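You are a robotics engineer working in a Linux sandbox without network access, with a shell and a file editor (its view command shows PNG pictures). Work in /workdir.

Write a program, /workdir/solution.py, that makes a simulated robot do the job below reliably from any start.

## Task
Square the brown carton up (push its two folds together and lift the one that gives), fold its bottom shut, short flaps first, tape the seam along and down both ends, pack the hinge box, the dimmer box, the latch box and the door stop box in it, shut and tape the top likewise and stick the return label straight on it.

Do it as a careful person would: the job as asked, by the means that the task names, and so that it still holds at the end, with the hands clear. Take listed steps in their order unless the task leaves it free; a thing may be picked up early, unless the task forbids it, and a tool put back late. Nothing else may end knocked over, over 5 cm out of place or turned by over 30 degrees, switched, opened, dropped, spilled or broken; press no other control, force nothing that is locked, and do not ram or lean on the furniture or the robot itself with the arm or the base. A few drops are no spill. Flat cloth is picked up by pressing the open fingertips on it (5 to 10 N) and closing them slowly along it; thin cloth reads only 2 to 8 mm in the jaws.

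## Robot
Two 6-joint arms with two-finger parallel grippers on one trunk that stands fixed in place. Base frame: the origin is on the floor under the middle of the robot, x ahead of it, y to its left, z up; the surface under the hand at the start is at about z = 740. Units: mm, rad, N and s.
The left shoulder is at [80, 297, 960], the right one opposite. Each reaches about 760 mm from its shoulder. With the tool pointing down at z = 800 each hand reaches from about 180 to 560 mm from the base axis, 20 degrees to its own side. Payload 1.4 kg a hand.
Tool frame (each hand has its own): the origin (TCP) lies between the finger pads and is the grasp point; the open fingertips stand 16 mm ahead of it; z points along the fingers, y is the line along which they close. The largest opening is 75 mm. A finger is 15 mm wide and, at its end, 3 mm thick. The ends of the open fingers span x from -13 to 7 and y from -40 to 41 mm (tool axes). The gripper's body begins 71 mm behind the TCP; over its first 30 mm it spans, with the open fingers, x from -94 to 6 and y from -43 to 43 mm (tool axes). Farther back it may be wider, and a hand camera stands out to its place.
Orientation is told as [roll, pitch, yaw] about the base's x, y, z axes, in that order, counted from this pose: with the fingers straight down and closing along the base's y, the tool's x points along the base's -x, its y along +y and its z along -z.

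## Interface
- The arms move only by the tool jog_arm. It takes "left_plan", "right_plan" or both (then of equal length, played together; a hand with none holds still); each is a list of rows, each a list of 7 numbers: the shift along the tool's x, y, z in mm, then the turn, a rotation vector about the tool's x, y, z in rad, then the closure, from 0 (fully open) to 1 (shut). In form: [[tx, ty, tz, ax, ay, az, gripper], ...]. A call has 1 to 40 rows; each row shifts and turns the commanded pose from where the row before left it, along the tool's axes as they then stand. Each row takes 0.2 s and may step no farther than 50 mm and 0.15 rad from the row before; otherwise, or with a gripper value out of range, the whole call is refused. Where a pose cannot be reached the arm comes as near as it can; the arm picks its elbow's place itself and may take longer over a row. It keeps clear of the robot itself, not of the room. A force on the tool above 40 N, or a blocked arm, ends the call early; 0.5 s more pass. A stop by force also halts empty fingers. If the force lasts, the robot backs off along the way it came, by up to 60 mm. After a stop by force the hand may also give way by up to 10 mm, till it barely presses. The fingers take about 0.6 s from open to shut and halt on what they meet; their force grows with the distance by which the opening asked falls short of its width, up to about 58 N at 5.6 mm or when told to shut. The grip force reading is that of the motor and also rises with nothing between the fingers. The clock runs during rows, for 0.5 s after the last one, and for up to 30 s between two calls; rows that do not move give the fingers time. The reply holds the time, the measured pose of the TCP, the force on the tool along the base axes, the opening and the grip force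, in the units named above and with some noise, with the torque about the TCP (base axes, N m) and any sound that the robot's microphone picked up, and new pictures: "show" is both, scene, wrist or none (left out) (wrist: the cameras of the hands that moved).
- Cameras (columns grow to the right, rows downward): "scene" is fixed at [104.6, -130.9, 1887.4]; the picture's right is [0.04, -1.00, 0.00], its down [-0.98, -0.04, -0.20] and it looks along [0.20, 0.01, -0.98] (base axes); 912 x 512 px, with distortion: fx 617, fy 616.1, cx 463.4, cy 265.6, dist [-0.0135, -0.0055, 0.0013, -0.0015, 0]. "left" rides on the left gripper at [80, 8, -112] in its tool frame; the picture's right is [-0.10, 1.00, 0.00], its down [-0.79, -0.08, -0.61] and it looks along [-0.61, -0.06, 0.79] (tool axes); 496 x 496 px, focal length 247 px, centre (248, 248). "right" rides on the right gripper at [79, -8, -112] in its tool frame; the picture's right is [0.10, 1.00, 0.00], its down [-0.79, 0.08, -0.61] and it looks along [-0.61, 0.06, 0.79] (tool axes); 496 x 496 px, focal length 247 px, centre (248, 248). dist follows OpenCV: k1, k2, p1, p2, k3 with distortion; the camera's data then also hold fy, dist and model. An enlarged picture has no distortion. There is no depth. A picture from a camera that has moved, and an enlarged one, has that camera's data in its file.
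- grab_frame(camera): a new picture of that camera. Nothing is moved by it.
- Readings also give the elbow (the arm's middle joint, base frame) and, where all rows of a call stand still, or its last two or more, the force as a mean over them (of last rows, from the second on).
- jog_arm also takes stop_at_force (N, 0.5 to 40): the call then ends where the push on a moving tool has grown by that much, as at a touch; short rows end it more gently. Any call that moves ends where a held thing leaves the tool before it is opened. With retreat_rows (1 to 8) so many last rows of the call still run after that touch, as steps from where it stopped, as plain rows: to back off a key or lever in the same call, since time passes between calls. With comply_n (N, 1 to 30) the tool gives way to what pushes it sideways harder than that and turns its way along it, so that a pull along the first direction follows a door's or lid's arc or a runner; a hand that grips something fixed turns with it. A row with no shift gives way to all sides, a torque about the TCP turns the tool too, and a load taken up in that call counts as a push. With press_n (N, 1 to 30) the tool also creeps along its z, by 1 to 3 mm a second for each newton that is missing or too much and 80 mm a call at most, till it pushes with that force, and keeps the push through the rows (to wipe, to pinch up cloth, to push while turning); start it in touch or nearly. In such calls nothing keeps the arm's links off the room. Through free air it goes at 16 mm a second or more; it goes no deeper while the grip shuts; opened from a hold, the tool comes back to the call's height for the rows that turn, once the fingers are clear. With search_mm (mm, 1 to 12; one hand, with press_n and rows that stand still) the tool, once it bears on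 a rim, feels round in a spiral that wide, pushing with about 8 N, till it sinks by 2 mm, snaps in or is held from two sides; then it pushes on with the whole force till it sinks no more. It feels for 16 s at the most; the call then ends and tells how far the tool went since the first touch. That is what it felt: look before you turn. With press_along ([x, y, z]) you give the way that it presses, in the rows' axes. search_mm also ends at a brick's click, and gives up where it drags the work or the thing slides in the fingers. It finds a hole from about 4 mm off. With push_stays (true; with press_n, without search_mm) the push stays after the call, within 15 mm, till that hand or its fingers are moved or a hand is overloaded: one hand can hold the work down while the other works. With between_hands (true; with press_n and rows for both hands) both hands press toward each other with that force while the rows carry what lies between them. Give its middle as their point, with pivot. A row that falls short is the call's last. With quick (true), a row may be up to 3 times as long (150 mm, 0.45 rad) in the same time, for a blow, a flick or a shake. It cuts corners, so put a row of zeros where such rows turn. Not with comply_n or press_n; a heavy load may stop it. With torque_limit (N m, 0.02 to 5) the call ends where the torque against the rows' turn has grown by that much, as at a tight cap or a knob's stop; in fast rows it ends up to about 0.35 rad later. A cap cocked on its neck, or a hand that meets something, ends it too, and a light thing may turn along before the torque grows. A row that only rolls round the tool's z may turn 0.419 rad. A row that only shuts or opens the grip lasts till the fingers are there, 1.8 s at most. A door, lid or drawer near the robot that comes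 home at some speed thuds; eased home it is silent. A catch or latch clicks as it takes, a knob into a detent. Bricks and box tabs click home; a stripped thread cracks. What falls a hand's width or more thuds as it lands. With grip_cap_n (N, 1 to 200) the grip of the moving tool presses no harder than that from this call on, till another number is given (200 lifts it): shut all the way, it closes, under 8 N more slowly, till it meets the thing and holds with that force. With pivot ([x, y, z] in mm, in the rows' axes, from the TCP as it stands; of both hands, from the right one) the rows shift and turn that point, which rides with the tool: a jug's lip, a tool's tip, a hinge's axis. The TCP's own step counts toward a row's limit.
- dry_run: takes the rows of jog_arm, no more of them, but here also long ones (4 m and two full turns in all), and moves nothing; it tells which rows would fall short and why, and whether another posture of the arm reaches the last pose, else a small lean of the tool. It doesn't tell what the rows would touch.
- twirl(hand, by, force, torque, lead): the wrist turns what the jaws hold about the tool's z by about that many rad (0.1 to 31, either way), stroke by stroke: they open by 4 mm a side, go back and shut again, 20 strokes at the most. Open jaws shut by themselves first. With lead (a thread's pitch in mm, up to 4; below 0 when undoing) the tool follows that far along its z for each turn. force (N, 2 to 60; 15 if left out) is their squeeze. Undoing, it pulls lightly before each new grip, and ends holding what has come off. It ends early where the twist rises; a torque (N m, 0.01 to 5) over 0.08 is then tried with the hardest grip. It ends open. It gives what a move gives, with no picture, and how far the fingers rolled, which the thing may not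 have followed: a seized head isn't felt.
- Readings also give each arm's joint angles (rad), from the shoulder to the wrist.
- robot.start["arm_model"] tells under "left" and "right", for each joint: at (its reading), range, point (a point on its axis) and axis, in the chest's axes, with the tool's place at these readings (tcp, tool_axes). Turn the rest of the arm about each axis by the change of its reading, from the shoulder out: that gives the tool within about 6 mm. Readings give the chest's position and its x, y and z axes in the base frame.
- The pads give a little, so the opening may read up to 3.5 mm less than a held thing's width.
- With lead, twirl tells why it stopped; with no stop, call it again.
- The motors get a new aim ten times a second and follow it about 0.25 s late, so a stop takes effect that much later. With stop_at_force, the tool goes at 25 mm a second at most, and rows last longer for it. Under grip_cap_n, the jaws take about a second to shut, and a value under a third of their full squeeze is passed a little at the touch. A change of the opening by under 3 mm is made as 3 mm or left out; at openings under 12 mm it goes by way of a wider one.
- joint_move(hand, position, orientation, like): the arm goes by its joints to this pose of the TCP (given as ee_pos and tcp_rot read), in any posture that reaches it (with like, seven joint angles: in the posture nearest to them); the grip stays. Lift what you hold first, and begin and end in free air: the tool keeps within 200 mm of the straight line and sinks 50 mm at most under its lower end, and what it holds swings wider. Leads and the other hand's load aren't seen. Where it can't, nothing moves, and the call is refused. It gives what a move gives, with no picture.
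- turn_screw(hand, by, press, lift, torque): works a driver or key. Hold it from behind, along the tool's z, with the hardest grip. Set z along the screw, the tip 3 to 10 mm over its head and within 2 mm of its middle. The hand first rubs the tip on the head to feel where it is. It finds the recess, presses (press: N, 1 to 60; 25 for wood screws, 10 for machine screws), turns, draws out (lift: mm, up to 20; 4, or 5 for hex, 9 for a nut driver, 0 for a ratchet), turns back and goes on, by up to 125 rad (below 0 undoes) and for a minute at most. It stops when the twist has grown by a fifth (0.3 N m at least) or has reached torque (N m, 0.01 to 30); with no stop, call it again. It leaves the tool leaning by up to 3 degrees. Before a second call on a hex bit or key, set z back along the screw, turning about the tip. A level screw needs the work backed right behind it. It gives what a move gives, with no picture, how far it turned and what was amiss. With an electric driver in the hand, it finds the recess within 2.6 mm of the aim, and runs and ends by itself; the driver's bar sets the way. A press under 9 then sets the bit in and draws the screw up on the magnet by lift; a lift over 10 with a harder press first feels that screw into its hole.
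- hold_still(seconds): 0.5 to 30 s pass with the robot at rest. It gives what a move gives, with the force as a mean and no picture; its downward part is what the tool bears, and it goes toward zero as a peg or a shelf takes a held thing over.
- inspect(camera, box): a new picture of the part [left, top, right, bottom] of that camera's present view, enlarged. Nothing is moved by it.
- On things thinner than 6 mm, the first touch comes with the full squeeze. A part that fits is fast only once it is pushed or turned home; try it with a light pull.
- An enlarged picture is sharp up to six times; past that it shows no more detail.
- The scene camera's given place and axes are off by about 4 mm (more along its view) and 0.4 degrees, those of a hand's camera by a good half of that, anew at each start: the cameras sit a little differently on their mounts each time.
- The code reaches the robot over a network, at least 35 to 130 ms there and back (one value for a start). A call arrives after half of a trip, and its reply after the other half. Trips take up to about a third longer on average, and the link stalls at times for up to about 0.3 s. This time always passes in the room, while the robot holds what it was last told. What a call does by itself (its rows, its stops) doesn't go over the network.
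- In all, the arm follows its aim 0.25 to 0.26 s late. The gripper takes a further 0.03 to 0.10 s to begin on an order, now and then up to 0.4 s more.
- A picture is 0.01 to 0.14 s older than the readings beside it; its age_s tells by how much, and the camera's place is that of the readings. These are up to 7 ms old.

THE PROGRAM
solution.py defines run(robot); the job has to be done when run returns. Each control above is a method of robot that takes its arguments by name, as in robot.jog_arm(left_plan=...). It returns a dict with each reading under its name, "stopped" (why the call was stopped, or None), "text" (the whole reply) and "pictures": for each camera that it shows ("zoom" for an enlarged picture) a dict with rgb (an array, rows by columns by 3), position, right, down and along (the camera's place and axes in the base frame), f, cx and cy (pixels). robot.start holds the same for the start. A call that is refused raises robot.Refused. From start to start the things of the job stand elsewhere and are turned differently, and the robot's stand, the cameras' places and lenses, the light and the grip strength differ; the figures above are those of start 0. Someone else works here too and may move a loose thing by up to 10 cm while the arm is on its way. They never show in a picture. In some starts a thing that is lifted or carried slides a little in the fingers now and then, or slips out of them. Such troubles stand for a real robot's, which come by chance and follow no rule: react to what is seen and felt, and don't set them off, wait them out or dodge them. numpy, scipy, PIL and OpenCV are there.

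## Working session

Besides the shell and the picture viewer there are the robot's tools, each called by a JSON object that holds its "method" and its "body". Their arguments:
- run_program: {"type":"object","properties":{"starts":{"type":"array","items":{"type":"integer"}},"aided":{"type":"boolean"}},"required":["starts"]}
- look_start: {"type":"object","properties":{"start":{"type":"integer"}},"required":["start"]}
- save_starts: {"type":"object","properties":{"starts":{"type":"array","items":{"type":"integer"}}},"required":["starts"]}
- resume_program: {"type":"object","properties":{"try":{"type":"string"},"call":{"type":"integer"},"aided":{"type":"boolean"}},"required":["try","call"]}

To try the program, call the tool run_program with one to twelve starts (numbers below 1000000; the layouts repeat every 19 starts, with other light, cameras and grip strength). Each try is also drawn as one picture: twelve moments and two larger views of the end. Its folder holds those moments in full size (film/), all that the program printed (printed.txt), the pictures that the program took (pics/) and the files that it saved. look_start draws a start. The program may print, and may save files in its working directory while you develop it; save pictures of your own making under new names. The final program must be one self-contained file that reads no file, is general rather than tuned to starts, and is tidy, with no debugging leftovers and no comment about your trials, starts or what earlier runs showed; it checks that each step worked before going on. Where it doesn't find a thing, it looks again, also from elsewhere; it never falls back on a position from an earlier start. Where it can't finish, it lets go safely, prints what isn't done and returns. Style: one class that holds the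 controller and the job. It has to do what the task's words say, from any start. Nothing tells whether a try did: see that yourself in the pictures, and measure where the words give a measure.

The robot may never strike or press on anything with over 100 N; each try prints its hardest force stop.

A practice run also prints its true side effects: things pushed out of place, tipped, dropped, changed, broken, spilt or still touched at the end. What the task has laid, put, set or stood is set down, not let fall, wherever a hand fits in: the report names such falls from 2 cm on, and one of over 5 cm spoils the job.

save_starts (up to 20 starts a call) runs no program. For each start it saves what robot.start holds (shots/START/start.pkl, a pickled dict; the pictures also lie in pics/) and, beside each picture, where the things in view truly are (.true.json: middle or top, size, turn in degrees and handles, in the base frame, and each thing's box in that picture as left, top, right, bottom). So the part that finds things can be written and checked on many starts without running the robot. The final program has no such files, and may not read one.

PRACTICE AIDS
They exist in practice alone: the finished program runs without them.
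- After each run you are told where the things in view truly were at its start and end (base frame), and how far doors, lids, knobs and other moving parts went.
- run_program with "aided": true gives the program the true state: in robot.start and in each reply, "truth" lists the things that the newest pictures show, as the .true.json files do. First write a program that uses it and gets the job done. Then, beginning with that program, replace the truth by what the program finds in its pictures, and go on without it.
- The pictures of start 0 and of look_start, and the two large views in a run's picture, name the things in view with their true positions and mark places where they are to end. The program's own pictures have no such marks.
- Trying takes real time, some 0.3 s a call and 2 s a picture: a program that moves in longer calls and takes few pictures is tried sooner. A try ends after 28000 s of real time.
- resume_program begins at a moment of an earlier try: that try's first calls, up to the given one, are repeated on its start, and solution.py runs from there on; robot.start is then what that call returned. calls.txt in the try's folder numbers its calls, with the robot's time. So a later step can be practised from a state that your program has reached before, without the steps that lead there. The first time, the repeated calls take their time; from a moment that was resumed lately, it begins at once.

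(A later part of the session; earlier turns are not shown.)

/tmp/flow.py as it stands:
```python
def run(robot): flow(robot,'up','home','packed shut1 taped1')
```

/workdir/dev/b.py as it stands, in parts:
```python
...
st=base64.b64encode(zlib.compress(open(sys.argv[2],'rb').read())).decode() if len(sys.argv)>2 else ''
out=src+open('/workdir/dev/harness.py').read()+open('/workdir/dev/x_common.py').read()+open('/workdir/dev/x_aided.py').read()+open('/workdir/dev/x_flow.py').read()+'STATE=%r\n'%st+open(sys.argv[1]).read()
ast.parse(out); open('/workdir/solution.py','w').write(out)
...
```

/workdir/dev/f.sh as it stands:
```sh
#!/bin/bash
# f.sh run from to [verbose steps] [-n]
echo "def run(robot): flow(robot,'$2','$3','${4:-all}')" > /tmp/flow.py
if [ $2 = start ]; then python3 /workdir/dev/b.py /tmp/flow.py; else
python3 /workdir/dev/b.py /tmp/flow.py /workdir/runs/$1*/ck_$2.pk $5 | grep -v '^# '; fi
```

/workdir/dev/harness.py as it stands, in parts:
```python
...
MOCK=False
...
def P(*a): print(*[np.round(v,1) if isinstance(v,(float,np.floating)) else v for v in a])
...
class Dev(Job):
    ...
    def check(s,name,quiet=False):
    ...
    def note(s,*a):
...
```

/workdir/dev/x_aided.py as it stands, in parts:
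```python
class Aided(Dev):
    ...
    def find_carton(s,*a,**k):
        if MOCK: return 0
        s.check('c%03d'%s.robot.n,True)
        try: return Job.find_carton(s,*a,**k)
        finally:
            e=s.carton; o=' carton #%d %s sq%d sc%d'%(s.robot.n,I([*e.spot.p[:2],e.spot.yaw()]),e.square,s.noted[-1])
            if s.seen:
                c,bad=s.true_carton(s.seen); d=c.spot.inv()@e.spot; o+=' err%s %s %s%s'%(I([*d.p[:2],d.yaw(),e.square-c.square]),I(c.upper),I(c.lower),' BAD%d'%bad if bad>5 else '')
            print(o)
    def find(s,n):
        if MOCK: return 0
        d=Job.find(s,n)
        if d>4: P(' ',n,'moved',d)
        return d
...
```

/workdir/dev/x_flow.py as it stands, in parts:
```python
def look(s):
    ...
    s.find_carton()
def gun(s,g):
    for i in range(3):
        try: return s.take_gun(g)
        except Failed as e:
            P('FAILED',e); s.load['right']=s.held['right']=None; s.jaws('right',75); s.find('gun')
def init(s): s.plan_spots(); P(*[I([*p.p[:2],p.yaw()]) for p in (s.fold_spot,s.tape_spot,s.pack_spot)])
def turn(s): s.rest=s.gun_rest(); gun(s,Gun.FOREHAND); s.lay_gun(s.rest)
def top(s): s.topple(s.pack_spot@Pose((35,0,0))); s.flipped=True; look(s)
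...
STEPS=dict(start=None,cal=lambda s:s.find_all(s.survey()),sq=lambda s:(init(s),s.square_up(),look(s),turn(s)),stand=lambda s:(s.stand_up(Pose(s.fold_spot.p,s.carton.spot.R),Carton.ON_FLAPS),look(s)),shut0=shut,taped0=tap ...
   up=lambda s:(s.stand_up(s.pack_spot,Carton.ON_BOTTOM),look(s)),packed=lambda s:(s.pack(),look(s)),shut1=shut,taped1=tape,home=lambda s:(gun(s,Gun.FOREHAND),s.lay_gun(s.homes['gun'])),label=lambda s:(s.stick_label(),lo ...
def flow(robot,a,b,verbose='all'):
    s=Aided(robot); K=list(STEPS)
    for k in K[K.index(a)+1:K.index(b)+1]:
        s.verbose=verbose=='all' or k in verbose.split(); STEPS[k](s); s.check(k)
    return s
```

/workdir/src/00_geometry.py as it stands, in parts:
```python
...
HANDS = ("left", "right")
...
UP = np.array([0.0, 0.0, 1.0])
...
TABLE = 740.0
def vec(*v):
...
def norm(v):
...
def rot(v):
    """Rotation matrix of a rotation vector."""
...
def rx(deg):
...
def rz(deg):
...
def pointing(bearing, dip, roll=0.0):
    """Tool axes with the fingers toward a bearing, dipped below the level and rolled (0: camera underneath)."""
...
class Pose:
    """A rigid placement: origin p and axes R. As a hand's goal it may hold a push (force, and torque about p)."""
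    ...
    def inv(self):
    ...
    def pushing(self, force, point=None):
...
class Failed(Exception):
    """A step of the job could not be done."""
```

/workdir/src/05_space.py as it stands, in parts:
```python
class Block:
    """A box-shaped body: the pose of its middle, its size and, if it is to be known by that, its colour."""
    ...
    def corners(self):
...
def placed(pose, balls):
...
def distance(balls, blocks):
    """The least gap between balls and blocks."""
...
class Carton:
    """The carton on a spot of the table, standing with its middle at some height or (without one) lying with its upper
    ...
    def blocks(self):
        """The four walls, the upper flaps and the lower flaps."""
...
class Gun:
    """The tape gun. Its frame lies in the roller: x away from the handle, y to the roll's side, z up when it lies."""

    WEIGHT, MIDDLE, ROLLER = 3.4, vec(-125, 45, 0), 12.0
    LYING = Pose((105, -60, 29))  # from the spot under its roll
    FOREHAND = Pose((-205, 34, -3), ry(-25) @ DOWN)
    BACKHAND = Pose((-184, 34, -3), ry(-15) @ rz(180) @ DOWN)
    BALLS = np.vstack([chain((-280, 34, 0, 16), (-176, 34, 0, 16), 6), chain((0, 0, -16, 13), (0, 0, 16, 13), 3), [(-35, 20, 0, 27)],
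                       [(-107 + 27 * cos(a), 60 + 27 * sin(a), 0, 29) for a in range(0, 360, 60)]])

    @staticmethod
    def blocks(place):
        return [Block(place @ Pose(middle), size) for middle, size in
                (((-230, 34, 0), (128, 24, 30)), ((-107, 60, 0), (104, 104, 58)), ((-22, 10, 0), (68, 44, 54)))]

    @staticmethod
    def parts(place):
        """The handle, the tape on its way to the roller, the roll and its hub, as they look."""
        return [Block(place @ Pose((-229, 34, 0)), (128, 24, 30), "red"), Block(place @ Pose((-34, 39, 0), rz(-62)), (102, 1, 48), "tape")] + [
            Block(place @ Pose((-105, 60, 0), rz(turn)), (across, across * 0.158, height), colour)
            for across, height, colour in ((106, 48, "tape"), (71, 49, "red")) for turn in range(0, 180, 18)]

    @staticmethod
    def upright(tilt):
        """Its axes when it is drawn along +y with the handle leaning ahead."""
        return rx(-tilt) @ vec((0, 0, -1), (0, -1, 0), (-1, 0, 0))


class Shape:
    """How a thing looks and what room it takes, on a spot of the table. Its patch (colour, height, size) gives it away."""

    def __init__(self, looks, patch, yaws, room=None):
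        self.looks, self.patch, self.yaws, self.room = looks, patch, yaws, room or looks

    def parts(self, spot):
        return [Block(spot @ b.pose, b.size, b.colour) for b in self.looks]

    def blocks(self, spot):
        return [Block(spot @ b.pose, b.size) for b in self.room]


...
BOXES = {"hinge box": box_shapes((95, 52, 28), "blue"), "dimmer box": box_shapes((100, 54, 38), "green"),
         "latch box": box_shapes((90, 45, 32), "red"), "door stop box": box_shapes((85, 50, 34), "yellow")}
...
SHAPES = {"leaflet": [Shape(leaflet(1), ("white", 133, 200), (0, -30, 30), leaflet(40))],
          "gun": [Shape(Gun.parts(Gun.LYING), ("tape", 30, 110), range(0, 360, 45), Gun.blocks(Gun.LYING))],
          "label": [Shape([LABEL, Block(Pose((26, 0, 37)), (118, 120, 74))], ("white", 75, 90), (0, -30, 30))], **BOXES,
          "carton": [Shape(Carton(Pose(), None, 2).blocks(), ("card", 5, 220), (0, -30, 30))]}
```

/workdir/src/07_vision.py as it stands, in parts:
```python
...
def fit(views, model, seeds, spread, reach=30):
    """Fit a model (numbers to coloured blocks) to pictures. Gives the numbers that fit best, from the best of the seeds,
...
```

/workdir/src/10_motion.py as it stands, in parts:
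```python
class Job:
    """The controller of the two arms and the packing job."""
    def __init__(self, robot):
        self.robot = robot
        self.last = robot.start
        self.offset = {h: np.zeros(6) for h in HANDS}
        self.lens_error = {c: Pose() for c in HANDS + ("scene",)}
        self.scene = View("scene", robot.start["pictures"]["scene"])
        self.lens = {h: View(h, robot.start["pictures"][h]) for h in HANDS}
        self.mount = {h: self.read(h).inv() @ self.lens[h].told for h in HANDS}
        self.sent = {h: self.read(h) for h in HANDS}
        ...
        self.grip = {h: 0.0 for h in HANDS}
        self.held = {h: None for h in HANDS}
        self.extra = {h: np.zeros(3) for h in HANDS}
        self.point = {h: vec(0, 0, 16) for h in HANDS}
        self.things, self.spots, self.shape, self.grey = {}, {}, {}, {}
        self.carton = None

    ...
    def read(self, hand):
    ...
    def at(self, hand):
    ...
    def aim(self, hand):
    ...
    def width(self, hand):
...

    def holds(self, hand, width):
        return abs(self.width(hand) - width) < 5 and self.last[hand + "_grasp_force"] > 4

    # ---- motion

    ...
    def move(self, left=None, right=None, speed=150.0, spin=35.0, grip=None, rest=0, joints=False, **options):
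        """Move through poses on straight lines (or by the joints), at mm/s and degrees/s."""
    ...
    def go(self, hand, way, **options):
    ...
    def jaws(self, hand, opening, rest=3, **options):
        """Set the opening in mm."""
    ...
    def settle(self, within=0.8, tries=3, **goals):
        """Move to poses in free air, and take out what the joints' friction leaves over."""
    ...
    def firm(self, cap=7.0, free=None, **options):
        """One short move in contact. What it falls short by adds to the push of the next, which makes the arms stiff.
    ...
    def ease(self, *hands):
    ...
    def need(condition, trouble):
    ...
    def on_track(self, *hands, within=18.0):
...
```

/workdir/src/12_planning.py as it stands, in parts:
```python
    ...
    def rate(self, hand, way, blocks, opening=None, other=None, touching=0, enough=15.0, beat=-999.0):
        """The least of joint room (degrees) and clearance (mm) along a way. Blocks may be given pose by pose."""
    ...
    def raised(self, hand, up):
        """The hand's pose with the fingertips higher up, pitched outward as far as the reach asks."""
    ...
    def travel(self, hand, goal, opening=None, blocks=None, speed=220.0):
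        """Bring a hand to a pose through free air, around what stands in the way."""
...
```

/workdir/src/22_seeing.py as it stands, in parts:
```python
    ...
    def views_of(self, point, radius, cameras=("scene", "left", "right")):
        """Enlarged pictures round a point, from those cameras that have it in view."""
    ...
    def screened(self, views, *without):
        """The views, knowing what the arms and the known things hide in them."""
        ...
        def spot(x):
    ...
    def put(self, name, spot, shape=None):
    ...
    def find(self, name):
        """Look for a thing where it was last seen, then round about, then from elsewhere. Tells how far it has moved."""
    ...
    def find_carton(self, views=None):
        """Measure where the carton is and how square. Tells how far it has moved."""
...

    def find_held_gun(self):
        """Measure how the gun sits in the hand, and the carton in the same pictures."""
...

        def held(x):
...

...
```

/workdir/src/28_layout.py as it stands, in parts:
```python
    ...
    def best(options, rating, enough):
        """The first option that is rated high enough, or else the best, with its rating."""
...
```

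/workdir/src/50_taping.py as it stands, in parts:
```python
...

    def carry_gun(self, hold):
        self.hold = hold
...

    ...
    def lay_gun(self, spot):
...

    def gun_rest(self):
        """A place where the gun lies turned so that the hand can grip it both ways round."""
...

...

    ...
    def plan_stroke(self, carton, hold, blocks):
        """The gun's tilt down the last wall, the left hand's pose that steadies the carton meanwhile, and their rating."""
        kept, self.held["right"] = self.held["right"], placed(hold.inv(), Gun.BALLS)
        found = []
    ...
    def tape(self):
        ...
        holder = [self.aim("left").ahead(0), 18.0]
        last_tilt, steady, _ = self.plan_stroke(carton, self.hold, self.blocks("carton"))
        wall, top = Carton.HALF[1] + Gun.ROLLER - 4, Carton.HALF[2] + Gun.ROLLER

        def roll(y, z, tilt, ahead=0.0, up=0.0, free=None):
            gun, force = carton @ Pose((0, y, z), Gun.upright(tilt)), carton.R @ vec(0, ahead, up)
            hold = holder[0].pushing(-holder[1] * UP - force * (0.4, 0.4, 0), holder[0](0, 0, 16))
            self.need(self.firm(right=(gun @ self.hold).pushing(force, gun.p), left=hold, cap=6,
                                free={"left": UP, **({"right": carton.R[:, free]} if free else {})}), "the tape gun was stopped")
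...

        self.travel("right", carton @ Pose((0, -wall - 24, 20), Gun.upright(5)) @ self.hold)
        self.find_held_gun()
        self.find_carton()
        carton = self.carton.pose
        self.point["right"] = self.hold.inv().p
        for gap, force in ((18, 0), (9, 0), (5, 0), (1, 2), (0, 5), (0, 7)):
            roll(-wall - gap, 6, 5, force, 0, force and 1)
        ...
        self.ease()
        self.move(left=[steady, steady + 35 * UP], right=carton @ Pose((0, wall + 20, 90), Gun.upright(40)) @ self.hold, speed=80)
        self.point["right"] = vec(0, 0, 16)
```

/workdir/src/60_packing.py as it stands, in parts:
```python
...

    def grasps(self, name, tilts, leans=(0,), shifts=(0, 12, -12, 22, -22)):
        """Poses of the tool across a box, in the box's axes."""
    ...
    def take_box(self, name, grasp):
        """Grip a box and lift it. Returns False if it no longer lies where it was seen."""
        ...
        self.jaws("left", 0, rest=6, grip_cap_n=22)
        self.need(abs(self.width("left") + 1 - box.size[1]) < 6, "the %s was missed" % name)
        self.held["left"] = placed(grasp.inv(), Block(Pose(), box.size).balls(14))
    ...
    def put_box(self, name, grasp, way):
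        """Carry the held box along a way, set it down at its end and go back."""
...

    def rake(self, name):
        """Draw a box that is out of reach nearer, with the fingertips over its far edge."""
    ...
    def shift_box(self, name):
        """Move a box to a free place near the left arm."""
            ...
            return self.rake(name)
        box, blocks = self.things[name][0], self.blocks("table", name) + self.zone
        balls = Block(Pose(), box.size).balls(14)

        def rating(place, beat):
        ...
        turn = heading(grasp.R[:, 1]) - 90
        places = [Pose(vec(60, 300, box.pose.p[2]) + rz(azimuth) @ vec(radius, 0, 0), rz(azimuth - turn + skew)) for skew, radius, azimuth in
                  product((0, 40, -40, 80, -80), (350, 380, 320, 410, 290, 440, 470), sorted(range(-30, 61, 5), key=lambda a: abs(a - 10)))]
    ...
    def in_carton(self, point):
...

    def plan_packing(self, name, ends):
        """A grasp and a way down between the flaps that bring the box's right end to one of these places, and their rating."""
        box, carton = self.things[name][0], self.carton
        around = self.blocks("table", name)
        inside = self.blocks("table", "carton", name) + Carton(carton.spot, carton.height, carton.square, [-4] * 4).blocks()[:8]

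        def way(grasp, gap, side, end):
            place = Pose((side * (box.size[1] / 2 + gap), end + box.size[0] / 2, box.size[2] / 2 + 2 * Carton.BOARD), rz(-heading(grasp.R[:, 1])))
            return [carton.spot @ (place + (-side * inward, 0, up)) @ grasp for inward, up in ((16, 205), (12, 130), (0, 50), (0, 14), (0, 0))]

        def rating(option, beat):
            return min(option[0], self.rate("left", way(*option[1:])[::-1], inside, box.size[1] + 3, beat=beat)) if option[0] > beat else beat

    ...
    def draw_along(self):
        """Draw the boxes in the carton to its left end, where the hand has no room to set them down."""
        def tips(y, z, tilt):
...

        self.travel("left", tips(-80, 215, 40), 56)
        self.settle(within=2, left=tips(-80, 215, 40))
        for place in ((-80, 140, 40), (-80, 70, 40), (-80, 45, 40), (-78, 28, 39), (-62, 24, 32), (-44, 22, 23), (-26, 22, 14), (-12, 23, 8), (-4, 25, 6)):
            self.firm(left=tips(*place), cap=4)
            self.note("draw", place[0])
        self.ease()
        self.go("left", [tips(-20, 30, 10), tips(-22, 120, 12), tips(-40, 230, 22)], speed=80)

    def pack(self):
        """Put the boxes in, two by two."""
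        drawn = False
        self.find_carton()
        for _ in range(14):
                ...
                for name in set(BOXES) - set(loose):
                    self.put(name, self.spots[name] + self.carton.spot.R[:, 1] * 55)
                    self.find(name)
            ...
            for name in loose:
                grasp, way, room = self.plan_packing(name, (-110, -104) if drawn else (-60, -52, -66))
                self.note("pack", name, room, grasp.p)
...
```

View /tmp/m.png

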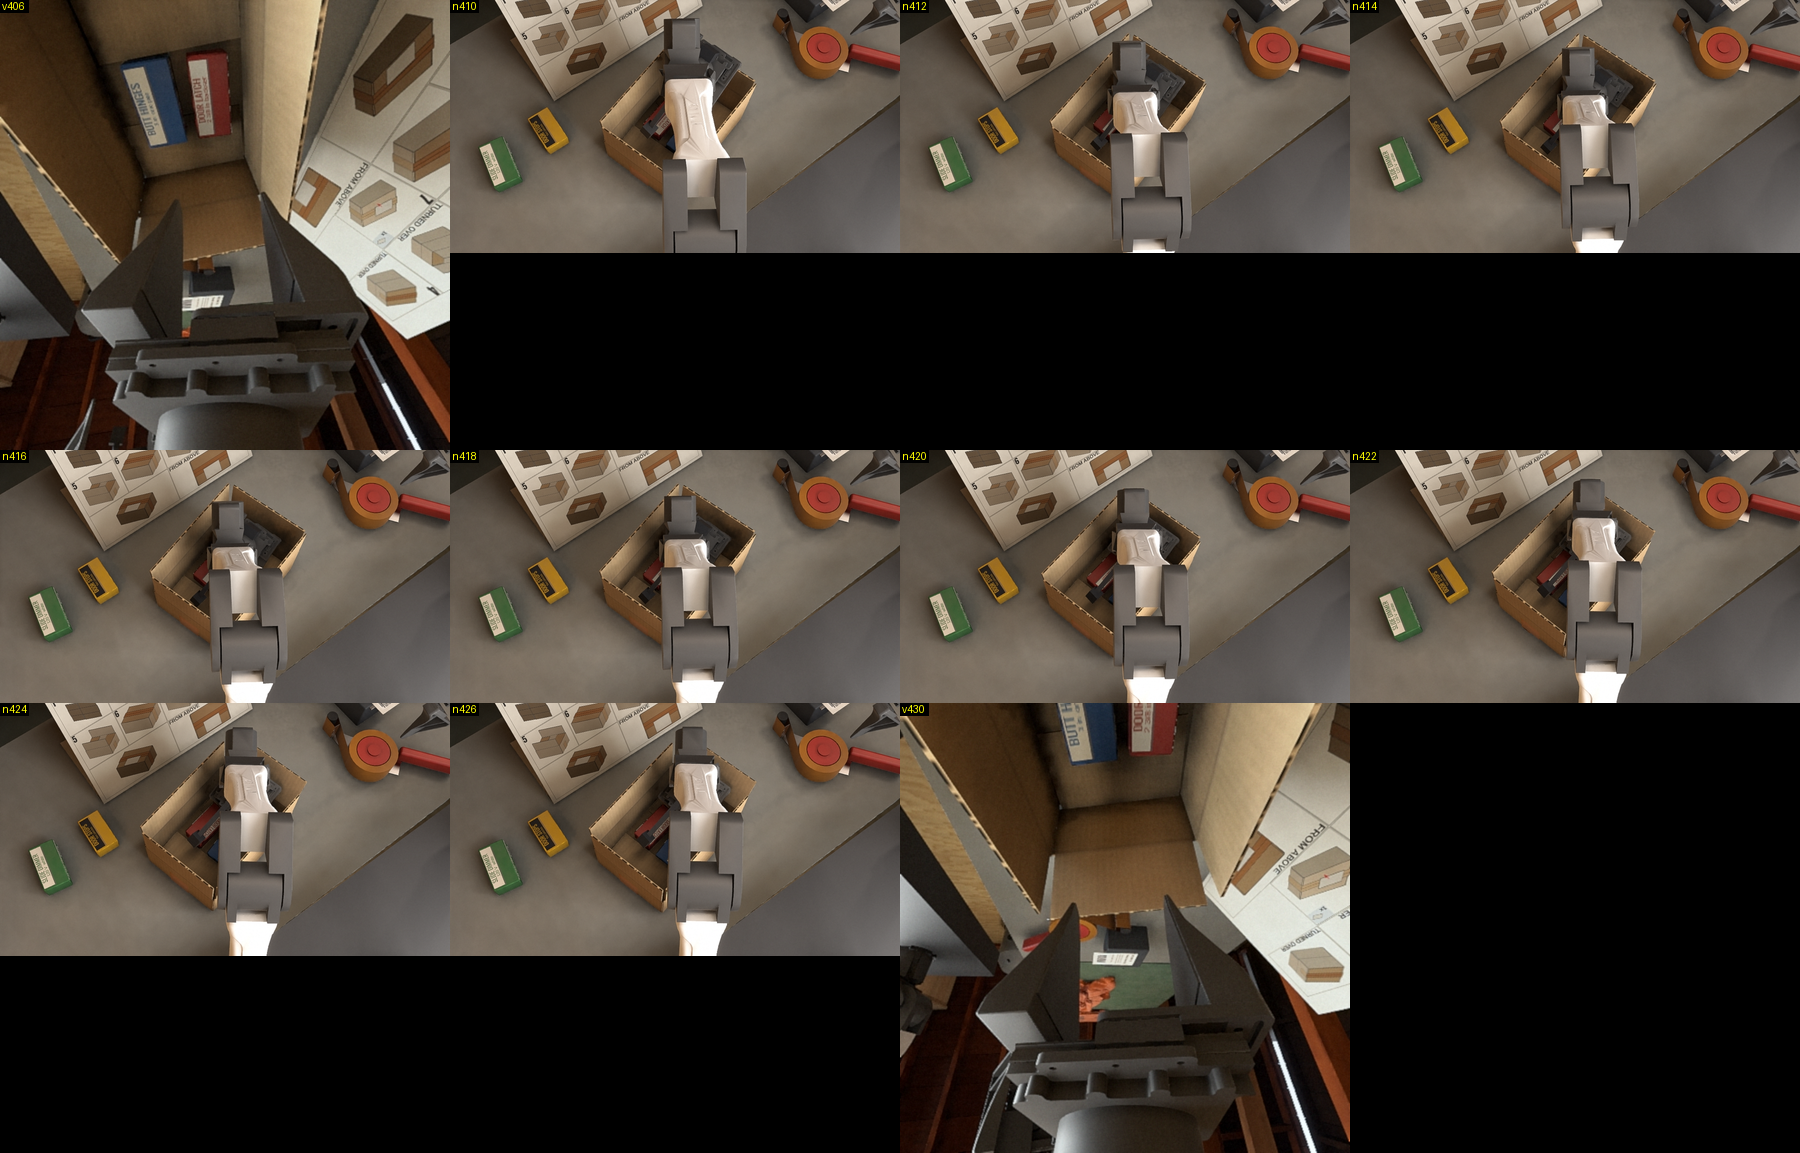

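```bash
cd /workdir && python3 - <<'E'
p='/workdir/src/60_packing.py'; s=open(p).read()
s=s.replace("shifts=(0, 12, -12, 22, -22)","shifts=(0, 12, -12, 21, -21, 28, -28)")
s=s.replace("def plan_packing(self, name, ends):","def plan_packing(self, name, last):").replace("that bring the box's right end to one of these places, and their rating.","to the carton's right end (last) or onto both inner flaps, and their rating.")
s=s.replace("        around = self.blocks(\"table\", name)\n","        around, ends = self.blocks(\"table\", name), (-110, -104) if last else (48 - box.size[0],)\n")
s=s.replace("self.plan_packing(name, (-110, -104) if drawn else (-60, -52, -66))","self.plan_packing(name, drawn)")
s=s.replace('''        self.travel("left", tips(-80, 215, 40), 56)
        self.settle(within=2, left=tips(-80, 215, 40))
        for place in ((-80, 140, 40), (-80, 70, 40), (-80, 45, 40), (-78, 28, 39), (-62, 24, 32), (-44, 22, 23), (-26, 22, 14), (-12, 23, 8), (-4, 25, 6)):
            self.firm(left=tips(*place), cap=4)''','''        self.travel("left", tips(-76, 215, 34), 60)
        self.settle(within=2, left=tips(-76, 215, 34))
        for place in ((-76, 140, 34), (-76, 60, 34), (-75, 30, 33), (-62, 24, 27), (-48, 22, 21), (-34, 22, 15), (-20, 22, 10), (-10, 24, 7), (-6, 25, 6)):
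            self.firm(left=tips(*place).pushing(self.carton.spot.R[:, 1] * 1.5 * (place[0] > -70)), cap=4)''').replace("R[:, 1] * 55","R[:, 1] * 45")
open(p,'w').write(s)
E
dev/f.sh 063 up home "packed shut1 taped1" -n
```

```text
resume at call 355
```

{"method": "resume_program", "body": {"try": "063_start8", "call": 353, "aided": true}}

```text
start 8: the program crashed; ended at 469 s after 13 calls; force stops 0; side effects: none; picture: runs/067_start8/film.png
truly, at the start (base frame, mm): brown carton middle [353.0, 120.0, 742.0], turned -89.0 degrees; hinge box middle [352.0, 436.0, 754.0], turned -103.0 degrees; brown carton inside top [308.0, 119.0, 828.0], turned -89.0 degrees; dimmer box middle [543.0, 418.0, 759.0], turned -9.0 degrees; latch box middle [405.0, 316.0, 756.0], turned 115.0 degrees; door stop box middle [550.0, 297.0, 757.0], turned -1.0 degrees; return label middle [464.0, -403.0, 815.0], turned -89.0 degrees; brown carton back bottom flap middle [262.0, -52.0, 752.0], turned to 0.0 degrees (shut 90.0, open 0.0); brown carton back wall middle [356.0, -50.0, 752.0], turned to 178.0 degrees (shut 90.0, open 0.0); brown carton front bottom flap middle [259.0, 118.0, 742.0], turned to 0.0 degrees (shut 90.0, open 0.0); brown carton left bottom flap middle [262.0, 153.0, 749.0], turned to 0.0 degrees (shut 90.0, open 0.0); brown carton back top flap middle [450.0, -48.0, 752.0], turned to 0.0 degrees (shut 90.0, open 0.0); brown carton left wall middle [352.0, 155.0, 749.0], turned to 2.0 degrees (shut 90.0, open 0.0); brown carton front top flap middle [447.0, 122.0, 742.0], turned to 0.0 degrees (shut 90.0, open 0.0); brown carton left top flap middle [442.0, 157.0, 749.0], turned to 0.0 degrees (shut 90.0, open 0.0); red tape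 gun middle [379.0, -271.0, 769.0], turned 3.0 degrees
truly, at the end (base frame, mm): brown carton middle [471.0, 104.0, 792.0], turned -74.0 degrees; hinge box middle [349.0, 434.0, 754.0], turned -103.0 degrees; brown carton inside top [388.0, 80.0, 748.0], turned -74.0 degrees; dimmer box middle [543.0, 418.0, 759.0], turned -9.0 degrees; latch box middle [405.0, 316.0, 756.0], turned 115.0 degrees; door stop box middle [550.0, 297.0, 757.0], turned -1.0 degrees; return label middle [464.0, -403.0, 815.0], turned -89.0 degrees; brown carton right top flap middle [423.0, -40.0, 882.0], turned to 0.0 degrees (shut 90.0, open 0.0); brown carton left wall middle [354.0, 194.0, 792.0], turned to 88.3 degrees (shut 90.0, open 0.0); brown carton left top flap middle [354.0, 194.0, 882.0], turned to -0.0 degrees (shut 90.0, open 0.0); red tape gun middle [331.0, -330.0, 769.0], turned 38.0 degrees; brown carton left bottom flap middle [367.0, 153.0, 746.0], turned to 89.9 degrees (shut 90.0, open 0.0); brown carton back top flap middle [306.0, 50.0, 886.0], turned to 0.2 degrees (shut 90.0, open 0.0); brown carton right wall middle [423.0, -40.0, 792.0], turned to 88.3 degrees (shut 90.0, open 0.0); label feeder middle [490.0, -403.0, 777.0], turned -89.0 degrees; brown carton back wall middle [306.0, 50.0, 792.0], turned to 91.7 degrees (shut 90.0, open 0.0)
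truly, parts that move: brown carton back bottom flap turns from 90 (shut) to 0 (open) degrees: 0 at the start, 0 to 0 on the way, 0 at the end; brown carton back wall turns from 90 (shut) to 0 (open) degrees: 178 at the start, 91.7 to 178 on the way, 91.7 at the end; brown carton front bottom flap turns from 90 (shut) to 0 (open) degrees: 0 at the start, 0 to 90.1 on the way, 90.1 at the end; brown carton left bottom flap turns from 90 (shut) to 0 (open) degrees: 0 at the start, 0 to 89.9 on the way, 89.9 at the end; brown carton back top flap turns from 90 (shut) to 0 (open) degrees: 0 at the start, 0 to 0.2 on the way, 0.2 at the end; brown carton left wall turns from 90 (shut) to 0 (open) degrees: 2 at the start, 2 to 88.3 on the way, 88.3 at the end; brown carton front top flap turns from 90 (shut) to 0 (open) degrees: 0 at the start, -2.8 to 0 on the way, -2.8 at the end; brown carton left top flap turns from 90 (shut) to 0 (open) degrees: 0 at the start, 0 to 0 on the way, -0 at the end
 carton #358 (389,81,16) sq91 sc64 err(1,4,0,0) (0,0,-3,0) (90,90,90,90)
  [368] STOP stopped in row 4 (left hand): the held thing left the tool; the commanded pose is now the 
Traceback (most recent call last):
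  File "solution.py", line 1960, in run
    def run(robot): flow(robot,'up','home','packed shut1 taped1')
                    ~~~~^^^^^^^^^^^^^^^^^^^^^^^^^^^^^^^^^^^^^^^^^
  File "solution.py", line 1957, in flow
    s.verbose=verbose=='all' or k in verbose.split(); STEPS[k](s); s.check(k)
                                                      ~~~~~~~~^^^
  File "solution.py", line 1953, in <lambda>
    up=lambda s:(s.stand_up(s.pack_spot,Carton.ON_BOTTOM),look(s)),packed=lambda s:(s.pack(),look(s)),shut1=shut,taped1=tape,home=lambda s:(gun(s,Gun.FOREHAND),s.lay_gun(s.homes['gun'])),label=lambda s:(s.stick_label(),look(s)))
                                                                                    ~~~~~~^^
  File "solution.py", line 1698, in pack
    if self.take_box(name, grasp):
       ~~~~~~~~~~~~~^^^^^^^^^^^^^
  File "solution.py", line 1584, in take_box
    self.need(self.go("left", goal + 60 * UP, speed=80), "the %s slipped out" % name)
    ~~~~~~~~~^^^^^^^^^^^^^^^^^^^^^^^^^^^^^^^^^^^^^^^^^^^^^^^^^^^^^^^^^^^^^^^^^^^^^^^^
  File "solution.py", line 1811, in need
    if not MOCK: Job.need(*a)
                 ~~~~~~~~^^^^
  File "solution.py", line 680, in need
    raise Failed(trouble)
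<run_path>.Failed: the hinge box slipped out
```

```bash
cd /workdir && cat > src/25_handling.py <<'E'

    # ---- taking things and setting them down

    def carry(self, hand, name, hold):
        """Note what the hand holds, and its pose from the thing's spot."""
        shape = self.shape[name]
        self.hold[hand], self.carried[hand], self.things[name] = hold, name, []
        self.load[hand], self.held[hand] = (shape.weight, hold.inv()(shape.middle)), placed(hold.inv(), shape.balls)

    def unload(self, hand, spot=None):
        name = self.carried[hand]
        self.put(name, spot or self.spots[name])
        self.carried[hand] = self.load[hand] = self.held[hand] = None

    def still_holds(self, hand):
        return self.carried[hand] and abs(self.width(hand) + 1.5 - self.shape[self.carried[hand]].width) < 5 and self.last[hand + "_grasp_force"] > 4

    def take(self, hand, name, grasp):
        """Grip a thing and lift it. Returns False if it no longer lies where it was seen."""
        shape = self.shape[name]
        self.travel(hand, self.spots[name] @ grasp + 65 * UP, max(55, shape.width + 16))
        if self.find(name) > 12:
            return False
        goal = self.spots[name] @ grasp
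        goal += self.settle(within=1.5, **{hand: goal + 36 * UP})[hand]
        self.go(hand, goal, speed=50, rest=1)
        self.jaws(hand, 0, rest=6, grip_cap_n=shape.squeeze)
        hold = self.spots[name].inv() @ self.at(hand)
        self.carry(hand, name, hold + (0, grasp.p[1] - hold.p[1], 0))
        self.need(self.still_holds(hand), "the %s was missed" % name)
        self.need(self.go(hand, goal + 60 * UP, speed=60, rest=2) and self.still_holds(hand), "the %s slipped out" % name)
        return True

    def set_down(self, hand, way):
        """Carry the held thing along a way of its own, set it down at the end and go back."""
        name = self.carried[hand]
        self.travel(hand, way[0] @ self.hold[hand], speed=170)
        self.find_held(hand)
        poses = [place @ self.hold[hand] for place in way]
        trim = self.settle(within=2, **{hand: poses[0]})[hand]
        for pose in poses[1:-1]:
            self.need(self.go(hand, pose + trim, speed=80, rest=1), "the %s slipped out" % name)
            self.on_track(hand, within=16)
            trim += np.clip(0.7 * (pose.p - self.at(hand).p), -4, 4)
        self.go(hand, poses[-1] + trim, speed=40)
        self.unload(hand, way[-1])
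        self.go(hand, poses[-1] + trim * (1, 1, 0) - 2 * UP, rest=2)
        self.note("put", self.at(hand).p - poses[-1].p)
        self.jaws(hand, max(45, self.shape[name].width + 7), grip_cap_n=200)
        self.go(hand, poses[-2::-1], speed=90)

    @staticmethod
    def way_down(spot):
        return [spot + up * UP for up in (70, 10, 0)]

    def back_off(self, *hands):
        """Stop pushing and draw the hands up. What they still carry is put back, and what they have lost is looked for."""
        lost = [h for h in hands if self.carried[h] and not self.still_holds(h)]
        names = [self.carried[h] for h in lost]
        for hand in lost:
            self.unload(hand)
        self.ease(*hands)
        self.point.update({h: vec(0, 0, 16) for h in hands})
        self.move(**{h: self.at(h) for h in hands}, rest=3,
                  grip={h: min(self.grip[h], 0.6) for h in hands if not self.carried[h] and self.width(h) > 1})
        for hand in hands:
            tip = self.aim(hand)(0, 0, 16)
            rise = max(60, TABLE + 225 - tip[2]) if self.in_carton(tip) else 60
            self.go(hand, [self.raised(hand, rise * t) for t in (1 / 3, 2 / 3, 1)], speed=80)
        for hand in hands:
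            if self.carried[hand]:
                self.set_down(hand, self.way_down(self.spots[self.carried[hand]]))
        for name in names:
            self.find(name)

    def repeat(self, step, done, what, hands=HANDS, tries=5):
        """Take a step till its result is there. After a mishap the hands back off first."""
        mishap = False
        for attempt in range(tries + 1):
            try:
                if mishap:
                    self.back_off(*hands)
                mishap = False
                if done():
                    return
                if attempt < tries:
                    step()
            except Failed as trouble:
                print("While %s, %s." % (what, trouble))
                mishap = True
        raise Failed("%s did not succeed" % what)
E
python3 - <<'E'
p='/workdir/src/05_space.py'; s=open(p).read()
s=s.replace('''    WEIGHT, MIDDLE, ROLLER = 3.4, vec(-125, 45, 0), 12.0
''','''    ROLLER = 12.0
''').replace("FOREHAND = Pose(","FOREHAND = LYING @ Pose(").replace("BACKHAND = Pose(","BACKHAND = LYING @ Pose(")
s=s.replace('''    """How a thing looks and what room it takes, on a spot of the table. Its patch (colour, height, size) gives it away."""

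    def __init__(self, looks, patch, yaws, room=None):
        self.looks, self.patch, self.yaws, self.room = looks, patch, yaws, room or looks
''','''    """How a thing looks, what room it takes and how it is carried, all from its spot on the table. Its patch (colour, height
    and size) gives it away, and it is gripped across its first part."""

    def __init__(self, looks, patch, yaws, room=None, balls=None, weight=1.5, middle=(0, 0, 15), squeeze=22):
        self.looks, self.patch, self.yaws, self.room = looks, patch, yaws, room or looks
        self.balls = looks[0].balls(14) if balls is None else balls
        self.width, self.weight, self.middle, self.squeeze = looks[0].size[1], weight, middle, squeeze
''').replace("Gun.blocks(Gun.LYING))],","Gun.blocks(Gun.LYING),\n                        placed(Gun.LYING, Gun.BALLS), 3.4, (-20, -15, 29), 200)],")
open(p,'w').write(s)

p='/workdir/src/10_motion.py'; s=open(p).read()
s=s.replace('''    def holds(self, hand, width):
        return abs(self.width(hand) - width) < 5 and self.last[hand + "_grasp_force"] > 4

''','').replace("        self.held = {h: None for h in HANDS}\n","        self.held = {h: None for h in HANDS}\n        self.carried = {h: None for h in HANDS}\n        self.hold = {}\n")
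open(p,'w').write(s)

p='/workdir/src/22_seeing.py'; s=open(p).read()
s=s[:s.index("    def find_held_gun")]+'''    def find_held(self, hand):
        """Measure how a thing sits in the hand."""
        name, tool, hold = self.carried[hand], self.at(hand), self.hold[hand]
        views = self.screened(self.views_of((tool @ hold.inv())(0, 0, 25), 50 + self.shape[name].patch[2]))

        def held(x):
            return hold @ Pose(x[:3], rot(np.radians(x[3:])))

        x, score = fit(views, lambda x: self.shape[name].parts(tool @ held(x).inv()), [(0, 0, 0, 0, pitch, 0) for pitch in (0, -8, 8)],
                       (8, 1.5, 6, 1.5, 8, 1.5), 16)
        self.note("held", x, score * 100)
        self.need(score > 0.25 and self.still_holds(hand), "the %s is not seen in the hand" % name)
        self.carry(hand, name, held(x))
'''
open(p,'w').write(s)

p='/workdir/src/50_taping.py'; s=open(p).read()
a=s.index('    def carry_gun'); b=s.index('    def gun_rest')
s=s[:a]+'''    def move_gun(self, spot, grasp):
        def step():
            if self.carried["right"] or self.take("right", "gun", grasp):
                self.set_down("right", self.way_down(spot))

        self.repeat(step, lambda: self.spots["gun"] is spot and not self.carried["right"], "moving the tape gun", ["right"])

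'''+s[b:]
s=s.replace('''        kept, self.held["right"] = self.held["right"], placed(hold.inv(), Gun.BALLS)''','''        hold = Gun.LYING.inv() @ hold
        kept, self.held["right"] = self.held["right"], placed(hold.inv(), Gun.BALLS)''')
s=s.replace("self.plan_stroke(carton, self.hold,","self.plan_stroke(carton, self.hold[\"right\"],")
s=s.replace('''        def roll(y, z, tilt, ahead=0.0, up=0.0, free=None):
            gun, force = carton @ Pose((0, y, z), Gun.upright(tilt)), carton.R @ vec(0, ahead, up)''','''        def gun(y, z, tilt):
            return carton @ Pose((0, y, z), Gun.upright(tilt)) @ Gun.LYING.inv() @ self.hold["right"]

        def roll(y, z, tilt, ahead=0.0, up=0.0, free=None):
            force, self.point["right"] = carton.R @ vec(0, ahead, up), self.hold["right"].inv()(Gun.LYING.p)''')
s=s.replace("(gun @ self.hold).pushing(force, gun.p)","gun(y, z, tilt).pushing(force, carton(0, y, z))").replace("carton @ Pose((0, -wall - 24, 20), Gun.upright(5)) @ self.hold","gun(-wall - 24, 20, 5)").replace("self.find_held_gun()",'self.find_held("right")').replace('        self.point["right"] = self.hold.inv().p\n','').replace("carton @ Pose((0, wall + 20, 90), Gun.upright(40)) @ self.hold","gun(wall + 20, 90, 40)")
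open(p,'w').write(s)

p='/workdir/src/60_packing.py'; s=open(p).read()
a=s.index('    def grasps'); b=s.index('    def rake')
s=s[:a]+'''    def grasps(self, name, tilts, leans):
        """Poses of the tool across a box, from its spot."""
        length, _, height = self.things[name][0].size
        shifts = [shift for shift in (0, 12, -12, 21, -21, 28, -28) if abs(shift) < length / 2 - 13]
        return [Pose(R=rz(turn)) @ Pose((shift, 0, max(20.5, height - 10) + abs(lean) / 4), rx(lean) @ pointing(0, 90 + tilt))
                for lean, shift, tilt, turn in product(leans, shifts, tilts, (0, 180))]

    def grip_room(self, name, spot, grasp, blocks, beat=-999.0):
        pose = spot @ grasp
        return self.rate("left", [pose, pose + 30 * UP, pose + 65 * UP], blocks, self.shape[name].width + 14, enough=6, beat=beat)

    def any_grasp(self, name):
        blocks = self.blocks("table", name)
        grasps = self.grasps(name, (-15, -30, 0, -42, 15, -52, 30), (0, 14, -14))
        return self.best(grasps, lambda grasp, beat: self.grip_room(name, self.spots[name], grasp, blocks, beat), 5)

'''+s[b:]
s=s.replace('''        box, blocks = self.things[name][0], self.blocks("table", name) + self.zone
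        balls = Block(Pose(), box.size).balls(14)
''','''        balls, blocks = self.shape[name].balls, self.blocks("table", name) + self.zone
''').replace("vec(60, 300, box.pose.p[2])","vec(60, 300, TABLE)").replace('''        if self.take_box(name, grasp):
            self.put_box(name, grasp, [place @ grasp + up * UP for up in (60, 10, 0)])''','''        if self.take("left", name, grasp):
            self.set_down("left", self.way_down(place))''')
s=s.replace("box.size[2] / 2 + 2 * Carton.BOARD)","2 * Carton.BOARD)").replace("(place + (-side * inward, 0, up)) @ grasp for","(place + (-side * inward, 0, up)) for")
s=s.replace('''            return min(option[0], self.rate("left", way(*option[1:])[::-1], inside, box.size[1] + 3, beat=beat)) if option[0] > beat else beat''','''            room, grasp = option[:2]
            if room <= beat:
                return room
            places = way(*option[1:])[::-1]
            room = min(room, distance(placed(places[0], self.shape[name].balls), inside))
            return room if room <= beat else min(room, self.rate("left", [p @ grasp for p in places], inside, box.size[1] + 3, beat=beat))''')
s=s[:s.index("    def pack(self)")]+'''    def loose(self):
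        """The boxes that are not packed, the nearest first."""
        return sorted((name for name in BOXES if not self.in_carton(self.spots[name].p)), key=lambda name: norm(self.spots[name].p - (60, 300, TABLE)))

    def pack_next(self):
        """Take the next step of packing: the boxes go in two by two."""
        loose = self.loose()
        self.find_carton()
        if len(loose) == 2 and min(self.carton.spot.inv()(self.things[name][0].corners())[:, 1].min() for name in BOXES if name not in loose) < -20:
            return self.draw_along()
        for name in loose:
            grasp, way, room = self.plan_packing(name, len(loose) <= 2)
            self.note("pack", name, room, grasp.p)
            if room > 0:
                if self.take("left", name, grasp):
                    self.set_down("left", way)
                    self.find(name)
                return
        self.shift_box(loose[0])
'''
s=s.replace('''tips(-40, 230, 22)], speed=80)
''','''tips(-40, 230, 22)], speed=80)
        self.find_carton()
        for name in set(BOXES) - set(self.loose()):
            self.put(name, self.spots[name] + self.carton.spot.R[:, 1] * 35)
            self.find(name)
''')
open(p,'w').write(s)

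p='/workdir/dev/x_flow.py'; s=open(p).read()
a=s.index('def gun(s'); b=s.index('def init')
s=s[:a]+'''def gun(s,g): s.repeat(lambda:s.take('right','gun',g),lambda:s.carried['right'],'taking the gun',['right'])
'''+s[b:]
s=s.replace("gun(s,Gun.FOREHAND); s.lay_gun(s.rest)","s.move_gun(s.rest,Gun.FOREHAND)").replace("s.lay_gun(s.rest)","s.move_gun(s.rest,Gun.BACKHAND)").replace("(gun(s,Gun.FOREHAND),s.lay_gun(s.homes['gun']))","s.move_gun(s.homes['gun'],Gun.FOREHAND)").replace("(s.pack(),look(s))","(s.repeat(s.pack_next,lambda:not s.loose(),'packing',['left'],12),look(s))")
s=s.replace("    s=Aided(robot); K=list(STEPS)\n","    s=Aided(robot); K=list(STEPS)\n    if not hasattr(s,'carried'): s.carried={h:None for h in HANDS}; s.hold={}\n    s.shape={n:SHAPES[n][0] for n in s.shape}\n")
open(p,'w').write(s)
p='/workdir/dev/x_aided.py'; s=open(p).read()
s=s[:s.index("    def find_held_gun")]+'''    def find_held(s,h):
        if MOCK: return
        s.check('g%03d'%s.robot.n,True)
        try: Job.find_held(s,h)
        finally:
            if abs(s.noted[1]).max()>3 or s.noted[2]<40: P('  held #%d'%s.robot.n,s.carried[h],*s.noted[1:])
'''
s=s.replace("            print(o)\n","            if o.split('sc')[0].split(' ',3)[3]!=getattr(s,'lasto',''): print(o)\n            s.lasto=o.split('sc')[0].split(' ',3)[3]\n").replace("if d>4: P(' ',n,'moved',d)","if d>8: P(' ',n,'moved',d,'#%d'%s.robot.n)")
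open(p,'w').write(s)
E
dev/f.sh 063 up home "packed shut1 taped1"
```

```text
resume at call 355
Traceback (most recent call last):
  File "/workdir/dev/mock.py", line 22, in <module>
    with contextlib.redirect_stdout(o): run(m)
                                        ~~~^^^
  File "<string>", line 2000, in run
  File "<string>", line 1997, in flow
  File "<string>", line 1989, in tape
  File "<string>", line 1537, in move_gun
  File "<string>", line 1172, in repeat
Failed: moving the tape gun did not succeed

mock: 383 s
```

```bash
cd /workdir && ls && wc -l src/*.py dev/*.py dev/*.sh && cat dev/f.sh && cat dev/x_flow.py
```

```text
dev
pics
runs
shots
solution.py
src
start0
   178 src/00_geometry.py
   174 src/05_space.py
   159 src/07_vision.py
   177 src/10_motion.py
   131 src/12_planning.py
   129 src/20_calibration.py
   133 src/22_seeing.py
    91 src/25_handling.py
    46 src/28_layout.py
    88 src/30_squaring.py
    75 src/40_turning.py
   147 src/45_folding.py
    94 src/50_taping.py
   120 src/60_packing.py
    48 src/70_label.py
    10 dev/b.py
    37 dev/ba.py
    22 dev/ba2.py
    33 dev/ba3.py
    75 dev/base.py
    10 dev/e1.py
     7 dev/e10.py
     4 dev/e11.py
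    21 dev/e12.py
    10 dev/e13.py
    20 dev/e14.py
    29 dev/e15.py
    16 dev/e16.py
    25 dev/e17.py
    16 dev/e18.py
    22 dev/e2.py
    17 dev/e3.py
    11 dev/e4.py
    21 dev/e5.py
    31 dev/e6.py
    27 dev/e7.py
    45 dev/e8.py
     9 dev/e9.py
     8 dev/ft.py
    93 dev/harness.py
    68 dev/kin.py
    61 dev/lib.py
    25 dev/mock.py
    13 dev/mont.py
    44 dev/tools.py
    48 dev/x_aided.py
    49 dev/x_common.py
    18 dev/x_flow.py
     2 dev/b.sh
     5 dev/f.sh
     3 dev/notes.sh
  2745 total
#!/bin/bash
# f.sh run from to [verbose steps] [-n]
echo "def run(robot): flow(robot,'$2','$3','${4:-all}')" > /tmp/flow.py
if [ $2 = start ]; then python3 /workdir/dev/b.py /tmp/flow.py; else
python3 /workdir/dev/b.py /tmp/flow.py /workdir/runs/$1*/ck_$2.pk $5 | grep -v '^# '; fi
def look(s):
    for h in HANDS: s.watch(h,s.carton.pose.p)
    s.find_carton()
def gun(s,g): s.repeat(lambda:s.take('right','gun',g),lambda:s.carried['right'],'taking the gun',['right'])
def init(s): s.plan_spots(); P(*[I([*p.p[:2],p.yaw()]) for p in (s.fold_spot,s.tape_spot,s.pack_spot)])
def turn(s): s.rest=s.gun_rest(); s.move_gun(s.rest,Gun.FOREHAND)
def top(s): s.topple(s.pack_spot@Pose((35,0,0))); s.flipped=True; look(s)
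def shut(s): s.fold_in(); s.press_shut(); gun(s,Gun.BACKHAND)
def tape(s): s.tape(); s.move_gun(s.rest,Gun.BACKHAND); look(s)
STEPS=dict(start=None,cal=lambda s:s.find_all(s.survey()),sq=lambda s:(init(s),s.square_up(),look(s),turn(s)),stand=lambda s:(s.stand_up(Pose(s.fold_spot.p,s.carton.spot.R),Carton.ON_FLAPS),look(s)),shut0=shut,taped0=tape,lying=top,
   up=lambda s:(s.stand_up(s.pack_spot,Carton.ON_BOTTOM),look(s)),packed=lambda s:(s.repeat(s.pack_next,lambda:not s.loose(),'packing',['left'],12),look(s)),shut1=shut,taped1=tape,home=lambda s:s.move_gun(s.homes['gun'],Gun.FOREHAND),label=lambda s:(s.stick_label(),look(s)))
def flow(robot,a,b,verbose='all'):
    s=Aided(robot); K=list(STEPS)
    if not hasattr(s,'carried'): s.carried={h:None for h in HANDS}; s.hold={}
    s.shape={n:SHAPES[n][0] for n in s.shape}
    for k in K[K.index(a)+1:K.index(b)+1]:
        s.verbose=verbose=='all' or k in verbose.split(); STEPS[k](s); s.check(k)
    return s
```

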